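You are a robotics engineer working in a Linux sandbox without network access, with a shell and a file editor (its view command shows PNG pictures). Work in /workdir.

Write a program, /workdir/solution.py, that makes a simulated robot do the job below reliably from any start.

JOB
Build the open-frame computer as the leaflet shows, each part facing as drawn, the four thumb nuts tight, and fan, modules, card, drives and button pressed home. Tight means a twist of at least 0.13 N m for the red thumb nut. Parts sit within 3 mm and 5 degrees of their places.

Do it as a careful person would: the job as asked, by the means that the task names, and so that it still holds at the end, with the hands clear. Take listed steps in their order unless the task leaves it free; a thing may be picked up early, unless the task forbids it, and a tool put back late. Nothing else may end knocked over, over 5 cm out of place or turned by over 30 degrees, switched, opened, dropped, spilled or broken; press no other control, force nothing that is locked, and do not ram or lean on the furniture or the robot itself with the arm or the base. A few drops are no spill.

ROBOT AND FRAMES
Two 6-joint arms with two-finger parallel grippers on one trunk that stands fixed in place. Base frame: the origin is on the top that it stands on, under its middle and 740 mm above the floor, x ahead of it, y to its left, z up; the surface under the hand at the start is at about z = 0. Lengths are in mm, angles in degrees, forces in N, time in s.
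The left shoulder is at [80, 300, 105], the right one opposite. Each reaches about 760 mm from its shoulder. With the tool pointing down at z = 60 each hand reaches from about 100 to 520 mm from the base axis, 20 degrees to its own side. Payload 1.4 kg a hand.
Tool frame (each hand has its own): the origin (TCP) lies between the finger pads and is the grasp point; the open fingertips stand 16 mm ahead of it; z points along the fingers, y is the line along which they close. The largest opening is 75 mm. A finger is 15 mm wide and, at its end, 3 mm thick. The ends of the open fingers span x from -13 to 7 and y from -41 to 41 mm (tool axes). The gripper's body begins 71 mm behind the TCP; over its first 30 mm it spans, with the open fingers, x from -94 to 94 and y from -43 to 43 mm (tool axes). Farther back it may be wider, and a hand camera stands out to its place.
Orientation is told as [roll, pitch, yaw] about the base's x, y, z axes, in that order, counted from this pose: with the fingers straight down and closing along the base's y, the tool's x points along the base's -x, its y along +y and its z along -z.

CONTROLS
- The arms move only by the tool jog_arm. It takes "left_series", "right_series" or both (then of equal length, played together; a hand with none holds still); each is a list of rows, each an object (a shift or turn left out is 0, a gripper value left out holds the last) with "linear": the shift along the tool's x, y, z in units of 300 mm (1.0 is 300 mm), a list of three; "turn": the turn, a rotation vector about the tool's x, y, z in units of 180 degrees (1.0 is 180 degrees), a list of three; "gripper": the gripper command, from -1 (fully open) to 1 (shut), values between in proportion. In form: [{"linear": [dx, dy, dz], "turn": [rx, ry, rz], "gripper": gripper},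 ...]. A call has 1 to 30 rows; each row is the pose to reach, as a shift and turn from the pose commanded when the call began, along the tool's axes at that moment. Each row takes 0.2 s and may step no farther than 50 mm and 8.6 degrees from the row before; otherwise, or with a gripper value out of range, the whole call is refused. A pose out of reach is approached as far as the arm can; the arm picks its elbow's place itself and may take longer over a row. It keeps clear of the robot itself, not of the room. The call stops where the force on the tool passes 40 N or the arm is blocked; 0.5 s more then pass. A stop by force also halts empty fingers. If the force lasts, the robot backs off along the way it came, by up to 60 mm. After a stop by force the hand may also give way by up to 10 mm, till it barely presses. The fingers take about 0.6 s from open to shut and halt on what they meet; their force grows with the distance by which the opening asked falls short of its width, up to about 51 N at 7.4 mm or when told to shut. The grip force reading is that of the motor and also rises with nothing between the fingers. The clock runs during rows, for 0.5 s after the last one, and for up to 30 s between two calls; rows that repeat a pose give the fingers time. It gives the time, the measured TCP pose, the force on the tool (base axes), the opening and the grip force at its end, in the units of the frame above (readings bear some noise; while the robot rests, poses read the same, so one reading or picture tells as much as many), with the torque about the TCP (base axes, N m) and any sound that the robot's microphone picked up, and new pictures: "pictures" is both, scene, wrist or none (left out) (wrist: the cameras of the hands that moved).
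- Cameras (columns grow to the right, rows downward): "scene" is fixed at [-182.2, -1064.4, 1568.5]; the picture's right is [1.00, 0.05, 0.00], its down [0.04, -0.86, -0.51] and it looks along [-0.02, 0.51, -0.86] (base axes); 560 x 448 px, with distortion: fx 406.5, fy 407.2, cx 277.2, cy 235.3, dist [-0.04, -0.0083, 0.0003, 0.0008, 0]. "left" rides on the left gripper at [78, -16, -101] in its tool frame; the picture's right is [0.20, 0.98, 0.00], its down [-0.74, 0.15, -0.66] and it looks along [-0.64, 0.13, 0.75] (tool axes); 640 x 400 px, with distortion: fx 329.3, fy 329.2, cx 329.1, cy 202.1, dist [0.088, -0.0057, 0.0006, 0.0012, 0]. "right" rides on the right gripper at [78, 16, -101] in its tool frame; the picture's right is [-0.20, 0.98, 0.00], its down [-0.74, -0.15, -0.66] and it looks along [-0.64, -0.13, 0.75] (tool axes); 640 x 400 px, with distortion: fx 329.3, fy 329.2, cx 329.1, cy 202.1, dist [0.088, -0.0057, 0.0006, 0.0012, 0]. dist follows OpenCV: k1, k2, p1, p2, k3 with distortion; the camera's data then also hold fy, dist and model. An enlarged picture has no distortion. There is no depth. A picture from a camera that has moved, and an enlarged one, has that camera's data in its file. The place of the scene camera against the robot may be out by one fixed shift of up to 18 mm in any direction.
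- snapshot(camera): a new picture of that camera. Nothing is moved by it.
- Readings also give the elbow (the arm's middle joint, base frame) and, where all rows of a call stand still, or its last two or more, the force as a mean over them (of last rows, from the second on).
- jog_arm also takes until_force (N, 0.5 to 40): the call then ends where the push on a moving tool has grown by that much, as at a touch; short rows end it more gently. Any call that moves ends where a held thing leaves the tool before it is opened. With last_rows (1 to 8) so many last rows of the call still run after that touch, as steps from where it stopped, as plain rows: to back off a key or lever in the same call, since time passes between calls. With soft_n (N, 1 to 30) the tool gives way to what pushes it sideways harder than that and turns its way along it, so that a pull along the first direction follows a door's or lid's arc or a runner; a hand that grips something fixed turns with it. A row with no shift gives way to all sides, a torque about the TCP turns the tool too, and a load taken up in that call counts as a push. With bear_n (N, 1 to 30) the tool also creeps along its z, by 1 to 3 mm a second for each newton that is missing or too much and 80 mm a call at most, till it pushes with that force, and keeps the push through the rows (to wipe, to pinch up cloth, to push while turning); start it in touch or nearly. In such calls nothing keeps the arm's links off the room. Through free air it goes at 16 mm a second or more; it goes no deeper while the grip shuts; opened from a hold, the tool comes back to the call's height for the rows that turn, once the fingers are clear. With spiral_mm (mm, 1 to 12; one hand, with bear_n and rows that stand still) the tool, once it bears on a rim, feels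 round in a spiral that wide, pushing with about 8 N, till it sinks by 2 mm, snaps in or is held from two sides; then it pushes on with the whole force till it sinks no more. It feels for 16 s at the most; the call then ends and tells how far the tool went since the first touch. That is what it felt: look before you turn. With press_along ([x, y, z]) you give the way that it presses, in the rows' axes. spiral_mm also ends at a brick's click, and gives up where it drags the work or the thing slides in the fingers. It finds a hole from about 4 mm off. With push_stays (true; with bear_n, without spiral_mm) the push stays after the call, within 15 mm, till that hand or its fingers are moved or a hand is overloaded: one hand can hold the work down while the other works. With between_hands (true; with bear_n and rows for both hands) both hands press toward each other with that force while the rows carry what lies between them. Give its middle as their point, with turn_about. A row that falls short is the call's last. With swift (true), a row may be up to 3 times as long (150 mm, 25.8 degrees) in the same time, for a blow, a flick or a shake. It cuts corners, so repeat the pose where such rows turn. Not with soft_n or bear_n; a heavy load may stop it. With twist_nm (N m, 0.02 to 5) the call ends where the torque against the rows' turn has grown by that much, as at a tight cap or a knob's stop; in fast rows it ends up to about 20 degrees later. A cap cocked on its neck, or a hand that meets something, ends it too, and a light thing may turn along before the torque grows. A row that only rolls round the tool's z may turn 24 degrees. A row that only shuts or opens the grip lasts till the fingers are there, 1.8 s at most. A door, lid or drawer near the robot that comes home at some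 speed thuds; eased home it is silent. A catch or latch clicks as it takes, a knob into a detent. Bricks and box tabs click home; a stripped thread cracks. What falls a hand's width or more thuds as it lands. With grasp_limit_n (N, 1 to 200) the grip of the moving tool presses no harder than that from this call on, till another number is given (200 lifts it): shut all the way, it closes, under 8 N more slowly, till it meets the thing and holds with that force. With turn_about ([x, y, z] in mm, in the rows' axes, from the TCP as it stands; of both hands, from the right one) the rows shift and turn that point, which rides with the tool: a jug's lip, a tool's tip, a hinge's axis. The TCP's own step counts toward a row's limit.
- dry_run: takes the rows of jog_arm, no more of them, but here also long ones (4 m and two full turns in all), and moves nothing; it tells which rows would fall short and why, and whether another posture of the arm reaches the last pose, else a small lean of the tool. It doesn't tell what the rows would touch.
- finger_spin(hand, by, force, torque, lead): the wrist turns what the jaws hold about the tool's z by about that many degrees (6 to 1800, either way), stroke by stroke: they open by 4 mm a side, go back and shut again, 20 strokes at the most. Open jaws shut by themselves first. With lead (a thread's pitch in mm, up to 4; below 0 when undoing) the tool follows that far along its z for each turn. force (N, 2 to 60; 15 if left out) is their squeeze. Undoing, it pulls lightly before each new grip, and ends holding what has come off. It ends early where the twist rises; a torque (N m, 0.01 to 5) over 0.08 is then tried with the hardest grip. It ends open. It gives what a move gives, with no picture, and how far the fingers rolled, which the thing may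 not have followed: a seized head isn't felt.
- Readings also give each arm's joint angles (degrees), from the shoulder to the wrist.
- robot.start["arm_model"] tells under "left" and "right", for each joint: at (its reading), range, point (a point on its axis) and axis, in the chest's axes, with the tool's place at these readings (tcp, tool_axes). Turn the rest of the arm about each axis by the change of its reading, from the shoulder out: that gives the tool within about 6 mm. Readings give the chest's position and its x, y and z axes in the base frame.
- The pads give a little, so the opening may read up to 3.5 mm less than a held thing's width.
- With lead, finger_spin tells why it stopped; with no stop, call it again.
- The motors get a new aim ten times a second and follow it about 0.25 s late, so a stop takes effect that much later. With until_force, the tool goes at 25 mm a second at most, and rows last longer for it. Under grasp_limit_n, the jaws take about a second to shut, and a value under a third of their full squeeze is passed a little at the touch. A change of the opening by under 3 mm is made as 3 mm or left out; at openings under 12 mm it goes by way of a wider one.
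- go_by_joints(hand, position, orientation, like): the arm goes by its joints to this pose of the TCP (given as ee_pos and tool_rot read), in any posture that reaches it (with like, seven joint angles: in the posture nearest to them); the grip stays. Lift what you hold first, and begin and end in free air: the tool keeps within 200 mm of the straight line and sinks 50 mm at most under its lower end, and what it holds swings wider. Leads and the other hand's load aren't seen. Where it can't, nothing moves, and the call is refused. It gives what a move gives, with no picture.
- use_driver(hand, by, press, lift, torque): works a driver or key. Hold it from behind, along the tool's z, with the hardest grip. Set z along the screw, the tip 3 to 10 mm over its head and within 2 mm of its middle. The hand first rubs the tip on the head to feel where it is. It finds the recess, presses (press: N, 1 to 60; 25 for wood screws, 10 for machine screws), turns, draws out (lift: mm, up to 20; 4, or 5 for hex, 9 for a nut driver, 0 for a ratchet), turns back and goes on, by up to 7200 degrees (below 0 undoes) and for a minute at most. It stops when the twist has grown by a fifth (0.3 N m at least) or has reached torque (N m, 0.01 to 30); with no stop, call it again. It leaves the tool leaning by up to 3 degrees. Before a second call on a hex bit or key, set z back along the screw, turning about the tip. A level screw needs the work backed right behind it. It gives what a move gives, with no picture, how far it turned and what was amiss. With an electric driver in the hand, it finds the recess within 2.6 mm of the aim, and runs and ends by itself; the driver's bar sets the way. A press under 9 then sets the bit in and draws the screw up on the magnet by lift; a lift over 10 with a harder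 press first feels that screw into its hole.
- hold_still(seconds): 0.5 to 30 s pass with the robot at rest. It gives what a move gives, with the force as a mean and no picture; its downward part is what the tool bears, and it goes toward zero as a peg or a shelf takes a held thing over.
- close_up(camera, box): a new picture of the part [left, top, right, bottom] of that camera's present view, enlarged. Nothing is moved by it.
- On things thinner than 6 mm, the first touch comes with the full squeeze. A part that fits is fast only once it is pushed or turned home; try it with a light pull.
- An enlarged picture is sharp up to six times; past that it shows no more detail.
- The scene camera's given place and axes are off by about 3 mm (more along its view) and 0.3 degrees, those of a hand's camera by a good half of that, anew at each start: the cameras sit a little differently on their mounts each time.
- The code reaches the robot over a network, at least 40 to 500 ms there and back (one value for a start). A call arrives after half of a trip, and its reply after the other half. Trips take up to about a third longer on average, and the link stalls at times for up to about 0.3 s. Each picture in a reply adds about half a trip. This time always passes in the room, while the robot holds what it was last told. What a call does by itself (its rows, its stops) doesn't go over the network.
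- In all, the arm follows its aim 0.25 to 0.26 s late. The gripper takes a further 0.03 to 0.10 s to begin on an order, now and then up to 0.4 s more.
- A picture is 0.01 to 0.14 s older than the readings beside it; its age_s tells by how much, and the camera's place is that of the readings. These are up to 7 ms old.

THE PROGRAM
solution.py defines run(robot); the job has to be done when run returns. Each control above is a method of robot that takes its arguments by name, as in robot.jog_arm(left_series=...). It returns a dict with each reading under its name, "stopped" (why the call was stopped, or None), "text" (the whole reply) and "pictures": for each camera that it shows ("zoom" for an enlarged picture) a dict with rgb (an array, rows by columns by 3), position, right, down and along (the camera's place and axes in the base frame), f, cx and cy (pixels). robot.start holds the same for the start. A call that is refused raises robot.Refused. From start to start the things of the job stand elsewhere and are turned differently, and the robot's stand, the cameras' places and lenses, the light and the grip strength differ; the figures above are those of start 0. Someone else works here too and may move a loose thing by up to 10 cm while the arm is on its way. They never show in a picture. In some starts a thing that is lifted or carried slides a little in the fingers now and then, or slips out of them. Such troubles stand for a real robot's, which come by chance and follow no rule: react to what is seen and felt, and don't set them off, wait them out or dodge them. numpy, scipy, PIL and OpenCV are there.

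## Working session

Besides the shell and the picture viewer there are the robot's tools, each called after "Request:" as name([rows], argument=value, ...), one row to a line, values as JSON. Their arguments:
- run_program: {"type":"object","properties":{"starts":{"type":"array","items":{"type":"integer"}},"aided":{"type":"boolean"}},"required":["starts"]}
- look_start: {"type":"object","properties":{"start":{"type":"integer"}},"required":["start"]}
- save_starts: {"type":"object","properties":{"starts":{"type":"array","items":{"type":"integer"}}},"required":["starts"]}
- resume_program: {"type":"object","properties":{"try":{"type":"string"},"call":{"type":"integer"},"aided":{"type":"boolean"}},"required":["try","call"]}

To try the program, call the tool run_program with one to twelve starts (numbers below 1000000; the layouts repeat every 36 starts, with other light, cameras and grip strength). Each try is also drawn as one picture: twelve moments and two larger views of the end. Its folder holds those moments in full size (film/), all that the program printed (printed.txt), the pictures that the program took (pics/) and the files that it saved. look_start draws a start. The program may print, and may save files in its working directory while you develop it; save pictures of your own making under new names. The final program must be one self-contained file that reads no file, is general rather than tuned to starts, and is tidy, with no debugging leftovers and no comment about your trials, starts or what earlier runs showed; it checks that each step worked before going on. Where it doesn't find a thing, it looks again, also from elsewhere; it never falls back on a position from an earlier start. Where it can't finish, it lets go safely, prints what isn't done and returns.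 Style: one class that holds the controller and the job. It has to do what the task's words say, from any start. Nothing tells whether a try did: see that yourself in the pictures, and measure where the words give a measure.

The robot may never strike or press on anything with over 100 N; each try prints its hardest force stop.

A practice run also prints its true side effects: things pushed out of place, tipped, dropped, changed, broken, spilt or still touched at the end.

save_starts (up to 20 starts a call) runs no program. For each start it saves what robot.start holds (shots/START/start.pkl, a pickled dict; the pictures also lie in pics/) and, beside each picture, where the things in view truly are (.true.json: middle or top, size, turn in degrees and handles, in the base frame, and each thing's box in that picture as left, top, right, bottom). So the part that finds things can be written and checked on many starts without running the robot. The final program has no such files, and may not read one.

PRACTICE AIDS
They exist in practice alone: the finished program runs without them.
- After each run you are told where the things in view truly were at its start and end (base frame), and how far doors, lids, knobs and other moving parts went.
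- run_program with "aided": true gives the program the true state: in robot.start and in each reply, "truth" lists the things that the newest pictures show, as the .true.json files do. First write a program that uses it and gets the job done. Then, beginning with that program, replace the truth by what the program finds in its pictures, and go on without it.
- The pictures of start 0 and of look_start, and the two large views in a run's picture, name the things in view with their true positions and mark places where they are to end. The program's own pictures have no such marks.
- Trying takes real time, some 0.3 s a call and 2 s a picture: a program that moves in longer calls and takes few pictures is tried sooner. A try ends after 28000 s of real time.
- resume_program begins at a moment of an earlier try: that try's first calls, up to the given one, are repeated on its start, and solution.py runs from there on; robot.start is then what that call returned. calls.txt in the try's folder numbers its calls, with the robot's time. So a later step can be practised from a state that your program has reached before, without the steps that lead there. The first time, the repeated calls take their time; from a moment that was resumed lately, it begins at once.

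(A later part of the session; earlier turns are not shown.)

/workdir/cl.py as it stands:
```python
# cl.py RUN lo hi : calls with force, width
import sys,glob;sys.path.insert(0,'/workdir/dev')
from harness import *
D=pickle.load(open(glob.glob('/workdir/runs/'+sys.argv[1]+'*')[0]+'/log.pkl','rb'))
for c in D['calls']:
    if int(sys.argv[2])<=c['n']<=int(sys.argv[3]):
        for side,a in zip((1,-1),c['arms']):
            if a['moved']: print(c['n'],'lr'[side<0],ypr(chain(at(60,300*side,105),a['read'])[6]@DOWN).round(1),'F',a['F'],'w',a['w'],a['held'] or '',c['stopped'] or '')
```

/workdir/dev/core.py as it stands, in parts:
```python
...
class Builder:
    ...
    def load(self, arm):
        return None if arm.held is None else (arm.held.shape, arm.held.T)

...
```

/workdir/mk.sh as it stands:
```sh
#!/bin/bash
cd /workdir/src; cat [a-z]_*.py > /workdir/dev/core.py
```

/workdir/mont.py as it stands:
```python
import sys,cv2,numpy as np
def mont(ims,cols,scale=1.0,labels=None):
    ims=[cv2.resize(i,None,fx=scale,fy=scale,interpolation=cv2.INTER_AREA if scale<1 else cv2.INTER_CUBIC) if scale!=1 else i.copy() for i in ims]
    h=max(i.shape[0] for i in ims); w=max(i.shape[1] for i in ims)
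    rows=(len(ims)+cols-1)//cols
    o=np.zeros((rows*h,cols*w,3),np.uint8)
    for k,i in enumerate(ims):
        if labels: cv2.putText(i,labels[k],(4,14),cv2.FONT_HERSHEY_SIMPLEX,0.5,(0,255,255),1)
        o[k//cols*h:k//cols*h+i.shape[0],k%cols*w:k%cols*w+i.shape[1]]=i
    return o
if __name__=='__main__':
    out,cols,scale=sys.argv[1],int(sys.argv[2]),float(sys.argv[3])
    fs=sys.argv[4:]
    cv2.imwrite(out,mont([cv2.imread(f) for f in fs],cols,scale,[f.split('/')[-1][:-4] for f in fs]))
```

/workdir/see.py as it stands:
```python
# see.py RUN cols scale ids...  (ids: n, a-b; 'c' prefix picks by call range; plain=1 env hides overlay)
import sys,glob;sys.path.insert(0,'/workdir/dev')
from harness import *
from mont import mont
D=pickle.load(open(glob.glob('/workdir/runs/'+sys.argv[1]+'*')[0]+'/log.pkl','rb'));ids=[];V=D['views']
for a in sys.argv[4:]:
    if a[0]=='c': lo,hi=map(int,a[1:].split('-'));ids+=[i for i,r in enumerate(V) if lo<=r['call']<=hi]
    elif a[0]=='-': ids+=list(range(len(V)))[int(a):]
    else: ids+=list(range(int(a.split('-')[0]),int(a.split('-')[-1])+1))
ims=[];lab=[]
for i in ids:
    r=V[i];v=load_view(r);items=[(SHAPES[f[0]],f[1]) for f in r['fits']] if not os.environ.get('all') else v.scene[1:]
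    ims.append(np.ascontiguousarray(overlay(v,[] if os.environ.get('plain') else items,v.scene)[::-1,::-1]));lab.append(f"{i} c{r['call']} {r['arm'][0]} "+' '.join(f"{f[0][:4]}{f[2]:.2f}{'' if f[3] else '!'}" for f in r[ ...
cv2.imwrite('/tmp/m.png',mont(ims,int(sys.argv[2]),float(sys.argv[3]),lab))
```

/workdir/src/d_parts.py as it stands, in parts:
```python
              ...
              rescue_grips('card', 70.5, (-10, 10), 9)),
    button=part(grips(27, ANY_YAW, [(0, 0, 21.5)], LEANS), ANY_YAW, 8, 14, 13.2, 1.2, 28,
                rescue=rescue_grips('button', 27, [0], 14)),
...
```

```bash
cd /workdir; sed -n '/CHECKPOINT card/,/CHECKPOINT button/p' runs/045_start73/log.txt | cut -c1-200
```

```text
[1442 2768s 2220r] CHECKPOINT card
[1442 2768s 2224r] WAY button [441.  -7.  79.] 1.6 [('left', 238, [0, 0, 22, -90, -20, 0])] 
[1458 2804s 2235r]     poised [ 0.2 -0.5  1.1 -0.2  0.1  0.3] w 42.5 v409
[1459 2805s 2236r]     shut [ 0.1 -0.6  1.2 -0.1  0.1  0.2] w 25.4 v409
[1477 2834s 2259r]   settled button [ 1.58 -1.34 21.68 -0.46 -0.47 -2.72] F [-1.1, 0.2, 0.4] w 25.4 v418
[1480 2838s 2263r]   dipped button [ 0.02  0.38  5.19  1.59  1.79 -2.58] F [-0.7, -0.5, 0.5] w 25.4 v420
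[1486 2851s 2277r]   down button [ 0.25 -0.41  2.95 -0.32 -0.06  0.14] F [-2.5, 2.9, 8.8] w 25.4 v422
[1502 2869s 2297r]   settled button [ 1.15 -1.33 18.24 -0.26 -0.32 -3.08] F [-1.2, 1.3, -1.4] w 25.4 v432
[1505 2873s 2302r]   dipped button [-0.2   0.13  5.88  1.32  1.34 -3.06] F [-1.4, 1.3, 0.3] w 25.4 v434
[1511 2886s 2317r]   down button [ 0.32 -0.38  2.88 -0.34 -0.05  0.36] F [-2.2, 0.6, 8.7] w 25.4 v436
[1515 2893s 2321r]   released button [ 0.05 -0.26  1.28 -0.21  0.1   0.35] F [1.0, 0.0, -0.1] w 34.3 v438
[1532 2941s 2361r]     poised [ 0.5  0.1 -0.5  0.2 -0.2  0.3] w 34.3 v442
[1533 2942s 2362r]     shut [ 0.8  0.3 -0.7  0.2 -0.2  0.2] w 25.4 v442
[1533 2942s 2362r]   regrip button [   0.34   -0.18    1.22   -0.16   -0.18 -149.87] F [1.3, -0.3, 0.4] w 25.4 v442
button: it does not snap in
[1540 2956s 2381r] WAY button [ 254.   74. -150.] 1.5 [('left', 71, [0, 0, 22, 75, 0, 0])] 
[1556 2988s 2392r]     poised [-0.4 -0.1  0.2  0.4  0.  -0.5] w 43.3 v447
[1557 2990s 2393r]     shut [-4.6 -0.1  1.1  0.4 -1.  -0.9] w 35.5 v447
button: the fingers missed it
[1561 2998s 2404r] WAY button [ 255.   74. -150.] 1.8 [('right', 226, [0, 0, 22, -105, -10, 0])] 
[1581 3043s 2419r]     poised [-0.4  0.1  0.6 -0.4 -0.3  0.3] w 43.3 v451
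[1582 3044s 2420r]     shut [-0.1 -0.   0.5 -0.4 -0.3  0.3] w 25.0 v451
[1605 3077s 2439r]   settled button [-1.13 -0.31 18.26  0.01  0.1   4.52] F [0.8, 2.4, 0.6] w 25.0 v458
[1607 3080s 2441r]   dipped button [-0.9   1.36 12.86  0.51 -0.25  4.45] F [-1.5, -3.6, 4.8] w 25.0 v459
[1609 3084s 2445r]   felt button [-0.9   1.17 12.7   0.6  -0.33  4.5 ] F [-0.2, -1.2, 5.8] w 25.0 v460
[1611 3089s 2450r]   felt button [-1.12  1.51 13.03  0.74 -0.5   4.44] F [-2.8, -1.7, 3.5] w 25.0 v461
[1631 3119s 2470r]   settled button [-0.69 -1.22 19.59 -0.72 -0.36  6.32] F [-1.1, -0.4, -1.1] w 25.0 v467
[1633 3121s 2472r]   dipped button [ 0.11 -0.49  7.51  0.19 -0.98  6.29] F [0.5, -1.2, 0.6] w 25.0 v468
[1637 3133s 2483r]   down button [-0.48 -0.85  0.29 -0.9   0.85  0.  ] F [3.1, 5.0, 1.7] w 25.0 v469
[1640 3138s 2486r]   released button [-0.36 -0.6   0.05 -0.45 -0.59  0.01] F [-0.2, -0.3, -0.2] w 33.9 v470
[1652 3180s 2524r]     poised [ 0.6 -0.   0.3  0.1  0.1  0. ] w 33.9 v474
[1653 3181s 2525r]     shut [ 0.5 -0.   0.2  0.1  0.1  0. ] w 25.4 v474
[1653 3181s 2525r]   regrip button [-0.22  0.15  0.72 -0.68 -0.12 45.12] F [0.2, 0.9, 0.4] w 25.4 v474
button: it does not snap in
[1660 3196s 2547r] WAY button [ 254.   74. -120.] 2.4 [('left', 149, [0, 0, 22, 165, 0, 0])] 
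[1676 3237s 2560r]     poised [-0.7 -0.1 -0.2  0.  -1.   0.3] w 43.3 v479
[1677 3238s 2561r]     shut [-0.6 -0.2 -1.6  0.1 -0.9  0.3] w 25.4 v479
[1695 3267s 2583r]   settled button [-0.57  1.6  19.61  0.17  0.1   2.6 ] F [0.7, -0.4, -0.7] w 25.4 v488
[1698 3271s 2588r]   dipped button [ 0.59 -0.57  6.52 -1.88 -1.22  2.74] F [-0.6, 0.6, 2.4] w 25.4 v490
[1703 3283s 2600r]   down button [-0.16  0.25  1.36  1.02  0.25 -0.63] F [1.8, -0.5, 2.2] w 25.4 v492
[1713 3295s 2615r]   settled button [-0.65  1.81 18.95  0.13 -0.05  1.52] F [0.1, -0.8, -0.4] w 25.4 v500
[1716 3299s 2619r]   dipped button [ 0.35 -0.52  5.19 -2.01 -1.47  1.66] F [-1.8, 1.6, -0.1] w 25.4 v502
[1721 3310s 2630r]   down button [-0.13 -0.21  0.18  0.58  0.37 -0.62] F [0.8, -0.5, 2.1] w 25.4 v504
  KEY 1722 heard snap
[1725 3316s 2634r]   released button [ 0.1  -0.26 -0.03  0.25 -0.44 -0.62] F [0.6, 0.3, -0.6] w 34.3 v506
[1725 3316s 2634r] DONE button est [ 0.1  -0.26 -0.03  0.25 -0.44 -0.62] true [array([ -3.97,   3.69,  -0.91, 119.55])] True
[1725 3316s 2634r] CHECKPOINT button
```

```bash
cd /workdir; python cl.py 045_start73 1478 1486 | cut -c1-130; echo; python cl.py 045_start73 1533 1538| cut -c1-130; echo; python cl.py 045_start73 1632 1638| cut -c1-130; echo; python cl.py 045_start73 1653 1657| cut -c1-130;echo; python cl.py 045_start73 1696 1723| cut -c1-130; python - <<'EOF'
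import pickle
d=pickle.load(open('/workdir/runs/045_start73/log.pkl','rb'))
print([(i,t['centre'][2]) for i,v in enumerate(d['views']) for t in v['truth'] or [] if t['name']=='start button' and i>417 and t['centre'][2]<36])
EOF
python see.py 045_start73 4 0.6 421 422 436 443 469 475 491 492; grep -n "button=" -A2 src/b_shapes.py; grep -n "RING" src/b_shapes.py
```

```text
1478 l [257.6  75.8  52.7 -91.6 -20.   -3.5] F [-0.7, -0.5, 0.5] w 25.4 button 
1481 l [256.5  75.4  51.1 -89.8 -21.6  -1.7] F [2.3, -0.7, 3.1] w 25.4 button 
1482 l [257.2  75.8  50.5 -89.5 -21.6  -1.7] F [-0.6, 0.8, 7.8] w 25.4 button 
1483 l [257.3  75.9  50.3 -89.4 -21.7  -1.5] F [-3.1, 3.1, 8.3] w 25.4 button 
1484 l [257.2  75.9  50.3 -89.4 -21.7  -1.5] F [-2.5, 2.9, 8.8] w 25.4 button 

1533 l [256.5  76.1  50.4 -89.8 -11.9  -1.6] F [1.3, -0.3, 0.4] w 25.4  
1534 l [256.4  75.9  50.  -89.8 -11.8  -1.6] F [-0.9, 0.5, 3.1] w 25.4 button 
1535 l [256.9  76.5  49.9 -89.7 -11.5  -1.8] F [-2.4, 1.9, 4.4] w 25.4 button 
1536 l [256.2  76.6  50.5 -89.6 -11.6  -2. ] F [0.5, -0.6, 0.3] w 34.3  
1537 l [255.6  84.4  89.6 -89.9 -11.6  -1.8] F [-1.2, 1.8, -0.7] w 34.3  

1632 r [256.3  86.7  61.5  98.7 -13.    0.7] F [0.5, -1.2, 0.6] w 25.0 button 
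1634 r [255.4  87.2  56.   92.9 -13.9  -0.3] F [2.8, 4.9, 2.1] w 25.0 button 
1635 r [256.8  86.1  55.9  92.5 -14.2  -0.5] F [1.0, 2.1, 0.2] w 25.0 button 
1636 r [255.1  86.9  56.1  92.7 -14.5  -0.7] F [3.1, 5.0, 1.7] w 25.0 button 
1638 r [255.   86.8  56.1  92.7 -14.5  -0.8] F [1.3, 3.2, -0.1] w 33.9  

1653 r [254.   84.4  55.6  17.1  -9.9   3.4] F [0.2, 0.9, 0.4] w 25.4  
1654 r [253.4  84.6  54.6  17.2  -9.8   3.3] F [-1.8, -2.9, 1.8] w 25.4 button 
1655 r [253.5  84.6  54.6  17.2  -9.6   3. ] F [0.2, 1.2, 4.9] w 25.4 button 
1656 r [253.4  86.4  55.   17.1  -9.7   3.5] F [1.1, 3.7, 6.3] w 34.3  
1657 r [247.5  82.5  94.2  17.   -9.7   3.7] F [-0.4, -0.7, -1.6] w 34.3  

1696 l [259.1  76.4  56.    2.6   1.7  -0.2] F [-0.6, 0.6, 2.4] w 25.4 button 
1699 l [258.7  76.3  51.2  -0.    0.1  -1.9] F [2.9, -3.4, 1.8] w 25.4 button 
1700 l [258.6  76.8  51.5  -0.4  -0.6  -2.6] F [1.7, -1.7, 0.4] w 25.4 button 
1701 l [258.6  76.3  50.7  -0.7  -0.7  -2.6] F [1.8, -0.5, 2.2] w 25.4 button 
1708 l [259.3  76.3  69.2  -0.1  -0.5  -1.9] F [-0.8, 0.7, -0.5] w 25.4 button 
1711 l [259.8  75.2  69.2   1.4  -0.5  -1.9] F [0.1, -0.8, -0.4] w 25.4 button 
1714 l [259.3  76.6  55.6   1.5   1.4  -0.1] F [-1.8, 1.6, -0.1] w 25.4 button 
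1717 l [258.6  76.6  51.7  -0.1  -0.9  -1.9] F [3.0, -2.8, 1.0] w 25.4 button 
1718 l [259.5  77.6  50.5  -0.5  -1.2  -2.2] F [0.8, -0.3, 0.5] w 25.4 button 
1719 l [258.6  77.1  50.6  -0.7  -1.3  -2.2] F [0.8, -0.5, 2.1] w 25.4 button 
1722 l [258.5  77.1  50.7  -0.8  -1.4  -2.2] F [2.0, -1.2, 0.2] w 34.3  
1723 l [257.5  78.1  90.9  -0.7  -1.2  -2.2] F [0.6, 0.3, -0.6] w 34.3  
[(419, 35.0), (420, 35.0), (421, 33.0), (422, 33.0), (423, 33.0), (424, 33.0), (425, 33.0), (426, 33.0), (435, 33.0), (436, 33.0), (437, 31.0), (438, 31.0), (439, 31.0), (440, 31.0), (441, 31.0), (442, 31.0), (443, 31.0), (444, 31.0), (445, 31.0), (446, 31.0), (447, 31.0), (448, 31.0), (449, 31.0), (450, 31.0), (451, 31.0), (469, 31.0), (470, 31.0), (471, 31.0), (472, 31.0), (473, 31.0), (474, 31.0), (475, 31.0), (476, 31.0), (477, 31.0), (478, 31.0), (479, 31.0), (491, 32.0), (492, 32.0), (493, 32.0), (494, 31.0), (495, 31.0), (496, 31.0), (503, 30.0), (504, 30.0), (505, 30.0), (506, 30.0), (507, 30.0), (508, 30.0), (509, 30.0), (510, 30.0), (511, 30.0), (512, 30.0), (513, 30.0), (514, 30.0), (515, 30.0), (516, 30.0), (517, 30.0), (518, 30.0), (519, 30.0), (520, 30.0), (521, 30.0), (522, 30.0), (523, 30.0), (524, 30.0), (525, 30.0), (526, 30.0), (527, 30.0), (528, 30.0), (529, 30.0), (530, 30.0), (531, 30.0), (532, 30.0), (533, 30.0), (534, 30.0), (535, 30.0), (536, 30.0), (537, 30.0), (538, 30.0), (539, 30.0), (540, 30.0), (541, 30.0), (542, 30.0), (543, 30.0), (544, 30.0), (545, 30.0), (546, 30.0), (547, 30.0), (548, 30.0), (549, 30.0), (550, 30.0)]
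181:    button=shape([disc(0, 0, 10.05, 0, 13.1, 'black'), disc(0, 0, 13.5, 13.1, 21.2, 'steel'),
182-                  disc(0, 0, 9.5, 21.2, 23.2, 'green')]),
183-    chip=shape([prism(cut_square(18.85, 5.05), 0, 1.5, 'pcb'), prism(cut_square(15.95, 7.9), 1.5, 4.3, 'steel'),
--
201:LYING = dict(spacer=[at(-8, 0, 6.5, pitch=90)], nut=[at(-13, 0, 8.8, pitch=90)], button=[at(-17, 0, 13.5, pitch=90)],
202-             module=[at(0, 17.15 * side, 3.3, roll=90 * side) for side in (1, -1)],
203-             card=[at(0, -35.25 * side, 8.9, 90, 90 * side) for side in (1, -1)],
119:RING = (113.7, -55)
125:    solids = [box(0, 0, 336, 195.4, -5.4, 0, 'plate'), disc(*RING, 19, 0, 16.2, 'black'),
126:              disc(*RING, 10.6, 16.2, 16.2 + INK, 'hole', .5)]
```

View /tmp/m.png

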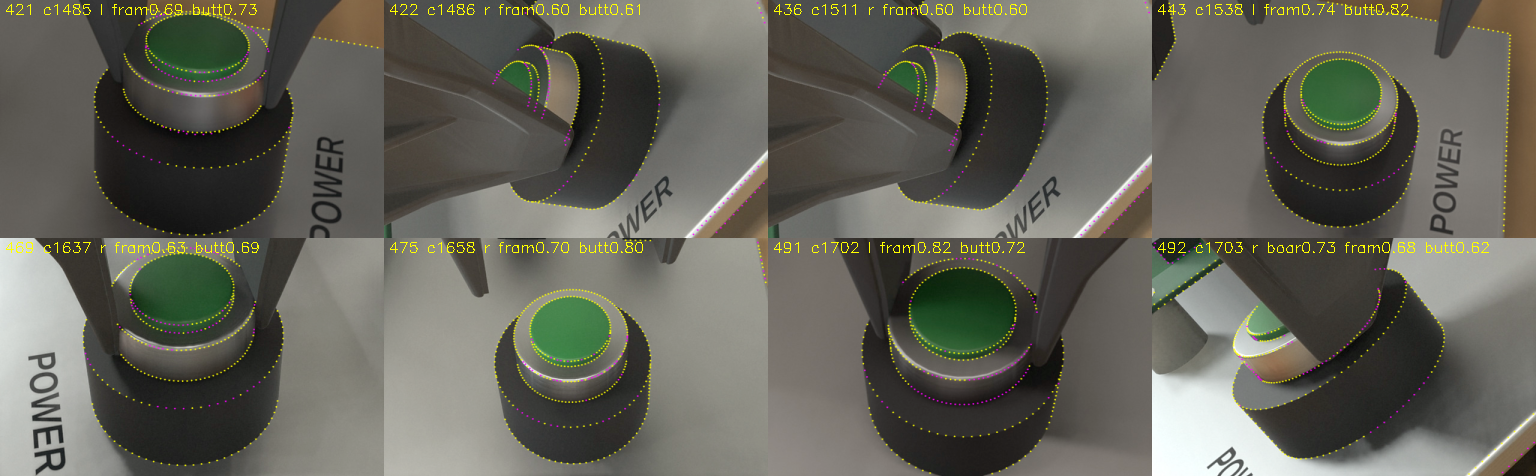

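```bash
cd /workdir; sed -i 's/\[(0, 0, 21.5)\], LEANS)/[(0, 0, 23.3)], LEANS)/' src/d_parts.py; ./mk.sh; sed -n '/CHECKPOINT button/,$p' runs/045_start74/log.txt | cut -c1-230
```

```text
[1437 2375s 2060r] CHECKPOINT button
[1437 2375s 2060r] WAY drive [ 335.  429. -103.] 7.1 [('left', 62, [0, 0, 88, 90, -60, 0])] 
[1451 2397s 2072r]     poised [-0.4  0.8  0.3 -0.1  0.3  0.1] w 21.1 v437
[1452 2398s 2072r]     shut [ 0.   0.4  0.3 -0.   0.3  0.1] w 6.1 v437
  STOP 1458 jog_arm stopped in row 7 (left hand): the held thing left the tool; the commanded pose is now the measured one
  KEY 1458 heard thud
drive: it slipped out of the fingers
[1474 2448s 2112r] WAY drive [ 344.  469. -103.] 7.1 [('left', 62, [0, 0, 88, 90, -60, 0])] 
[1488 2474s 2124r]     poised [ 0.6  0.4 -0.6 -0.3  0.1  0.2] w 21.1 v446
[1489 2475s 2125r]     shut [ 1.1  0.3 -1.  -0.4 -0.   0. ] w 6.1 v446
[1523 2527s 2177r]   settled drive [ 0.36 -0.18 28.66  0.13  0.06 -0.2 ] F [0.8, -2.5, 0.0] w 6.1 v459
[1526 2530s 2183r]   dipped drive [ 0.66  0.43 22.36 -0.08  0.83 -0.25] F [-1.9, 5.0, 0.5] w 6.1 v461
[1530 2536s 2192r]   felt drive [-0.02  0.14 22.36  0.4  -0.72 -0.36] F [1.2, -2.6, -0.2] w 6.1 v463
[1534 2543s 2201r]   felt drive [ 0.68  0.4  22.65  0.36 -0.33 -0.46] F [-2.0, 4.5, 1.0] w 6.1 v465
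[1565 2584s 2248r]   settled drive [ 0.47 -0.27 29.26  0.27  0.46 -0.43] F [-0.3, -1.6, 0.9] w 6.1 v477
[1568 2586s 2254r]   dipped drive [ 0.29  0.54 22.46  0.07  1.27 -0.47] F [-1.9, 4.3, 2.1] w 6.1 v479
[1572 2593s 2263r]   felt drive [-0.55  0.39 22.15  0.33 -0.35 -0.22] F [-0.3, -4.8, 2.1] w 6.1 v481
[1576 2600s 2273r]   felt drive [-0.06  0.91 21.95  0.38 -0.52 -0.85] F [-1.7, 3.1, 4.0] w 6.1 v483
[1612 2648s 2326r]   settled drive [ 0.14 -0.3  30.53  0.18  1.55  0.34] F [0.5, 0.1, -0.3] w 6.1 v495
[1615 2651s 2332r]   dipped drive [-2.14  0.63 20.31  0.1   3.6   0.08] F [-1.0, 1.1, 1.0] w 6.1 v497
[1620 2659s 2343r]   felt drive [-1.71  0.49  8.59  0.56 -0.07 -0.06] F [-2.1, -0.5, 6.0] w 6.1 v499
  STOP 1622 jog_arm stopped in row 9 (left hand): the arm was blocked; the commanded pose is now the measured one
  KEY 1622 heard snap
[1624 2664s 2350r]   down drive [-0.16 -0.11  0.51 -0.15  0.18  0.2 ] F [-0.2, -0.7, 2.8] w 6.1 v501
[1628 2669s 2354r]   released drive [-1.33  0.13  0.3  -0.22 -0.44  2.6 ] F [0.4, 5.0, -1.4] w 14.1 v503
[1628 2669s 2354r] DONE drive est [-1.33  0.13  0.3  -0.22 -0.44  2.6 ] true [array([ 0.52, -4.36,  0.12,  0.04])] True
[1628 2669s 2354r] CHECKPOINT drive
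[1628 2669s 2360r] WAY drive [ 443. -196.    1.] 24.3 [('right', 328, [6, 0, 38, 0, -45, 180]), ('left', 30, [0, -12, 88, 90, -70, 0])] 
[1647 2710s 2378r]     poised [ 0.6 -0.3 -1.   0.3 -0.1  0.1] w 75.0 v507
[1649 2713s 2379r]     shut [ 0.8 -0.1 -0.3  0.3 -0.2  0.1] w 68.7 v507
[1668 2744s 2400r]     poised [-0.3  0.4 -0.  -0.1  0.2 -0. ] w 21.1 v513
[1669 2745s 2400r]     shut [-0.2  0.7 -0.1 -0.1  0.2 -0. ] w 6.1 v513
drive: the frame is not where it was seen
[1683 2767s 2413r] WAY drive [ 360. -205.  -89.] 8.0 [('left', 30, [0, -12, 88, 90, -70, 0])] 
[1714 2802s 2450r]   settled drive [ 0.02  0.19 26.04 -0.71  0.7  -0.03] F [-0.7, 4.0, -2.4] w 6.1 v529
[1717 2805s 2454r]   dipped drive [ 3.05  2.52 24.05 -0.22  0.17  0.22] F [0.4, -1.3, 3.5] w 6.1 v531
[1720 2809s 2460r]   felt drive [ 3.22  2.34 24.01 -0.19  0.56  0.3 ] F [-0.2, 0.0, 2.9] w 6.1 v533
[1723 2814s 2466r]   felt drive [ 3.02  3.12 24.05  0.33  0.82  0.5 ] F [0.9, -1.5, 3.2] w 6.1 v535
[1752 2850s 2508r]   settled drive [ 0.19 -0.49 29.47 -0.66  1.95 -0.29] F [1.1, -6.3, 1.2] w 6.1 v547
[1755 2852s 2512r]   dipped drive [ 2.48  3.39 24.29  0.39  2.08  0.37] F [-0.9, 4.5, 1.2] w 6.1 v549
[1758 2857s 2518r]   felt drive [ 2.21  3.36 24.14  0.28  2.2   0.42] F [-1.8, 7.1, -0.3] w 6.1 v551
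[1761 2862s 2525r]   felt drive [ 2.21  3.41 24.61  0.71  2.27  0.62] F [-1.4, -4.3, 6.9] w 6.1 v553
[1775 2876s 2548r]   settled drive [-0.57 -0.73 31.84 -0.14  0.19 -0.03] F [0.8, 4.0, -2.1] w 6.1 v561
[1778 2879s 2554r]   dipped drive [-1.4  -0.99 24.03 -0.35  1.23  0.  ] F [-1.5, 6.5, 1.0] w 6.1 v563
[1781 2884s 2560r]   felt drive [-1.91  1.64 15.08 -0.27  1.97  0.25] F [-0.3, -3.2, 2.7] w 6.1 v565
[1785 2890s 2567r]   felt drive [-1.48  1.01 14.85  0.51 -0.65  0.2 ] F [1.1, 1.7, -0.4] w 6.1 v567
[1814 2925s 2612r]   settled drive [ 1.24 -1.92 34.76 -0.1   0.54 -0.35] F [0.5, 1.3, -0.9] w 6.1 v579
[1817 2927s 2617r]   dipped drive [ 0.29 -0.5  21.83 -0.32  1.96 -0.19] F [-0.4, 5.2, -0.4] w 6.1 v581
  STOP 1821 jog_arm stopped in row 8 (left hand): the arm was blocked; the commanded pose is now the measured one
  KEY 1821 heard snap
[1823 2935s 2629r]   down drive [-0.09  0.24  0.63 -0.16 -0.02  0.22] F [-0.3, 0.5, 2.3] w 6.1 v583
[1827 2939s 2633r]   released drive [ 0.65 -0.4   0.84 -0.11 -0.56  0.89] F [0.0, 8.1, -1.5] w 14.1 v585
[1827 2939s 2633r] DONE drive est [ 0.65 -0.4   0.84 -0.11 -0.56  0.89] true [array([ 0.71, -5.04,  0.1 , -0.67])] True
[1827 2939s 2633r] CHECKPOINT drive
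[1835 2960s 2639r] times {'go_by_joints': 85, 'close_up': 341, 'jog_arm': 1209, 'dry_run': 23, 'snapshot': 87, 'route': 29, 'fit': 377}
```

```bash
cd /workdir && ls && wc -l src/*.py
```

```text
cal.py
cal2.py
cal2_models.py
cl.py
colours.py
det0.py
det1.py
dev
ed.py
feas.py
final.py
hang.py
ho.py
jl.py
k0.py
keepfit.py
keepfit2.py
lagfit.py
last.sh
lay.py
mk.sh
mont.py
near.py
pics
rect.py
runs
sc.py
scale.py
scores.py
see.py
shots
show.py
solution.py
src
stands.py
start0
summ.py
tab.py
unreach.py
   176 src/a_geom.py
   205 src/b_shapes.py
   181 src/c_vision.py
   128 src/c_wspot.py
   120 src/d_parts.py
   540 src/e_ctrl.py
   245 src/f_find.py
   146 src/g_plan.py
   310 src/h_hand.py
    81 src/i_nuts.py
    90 src/j_job.py
     2 src/z_dev.py
  2224 total
```

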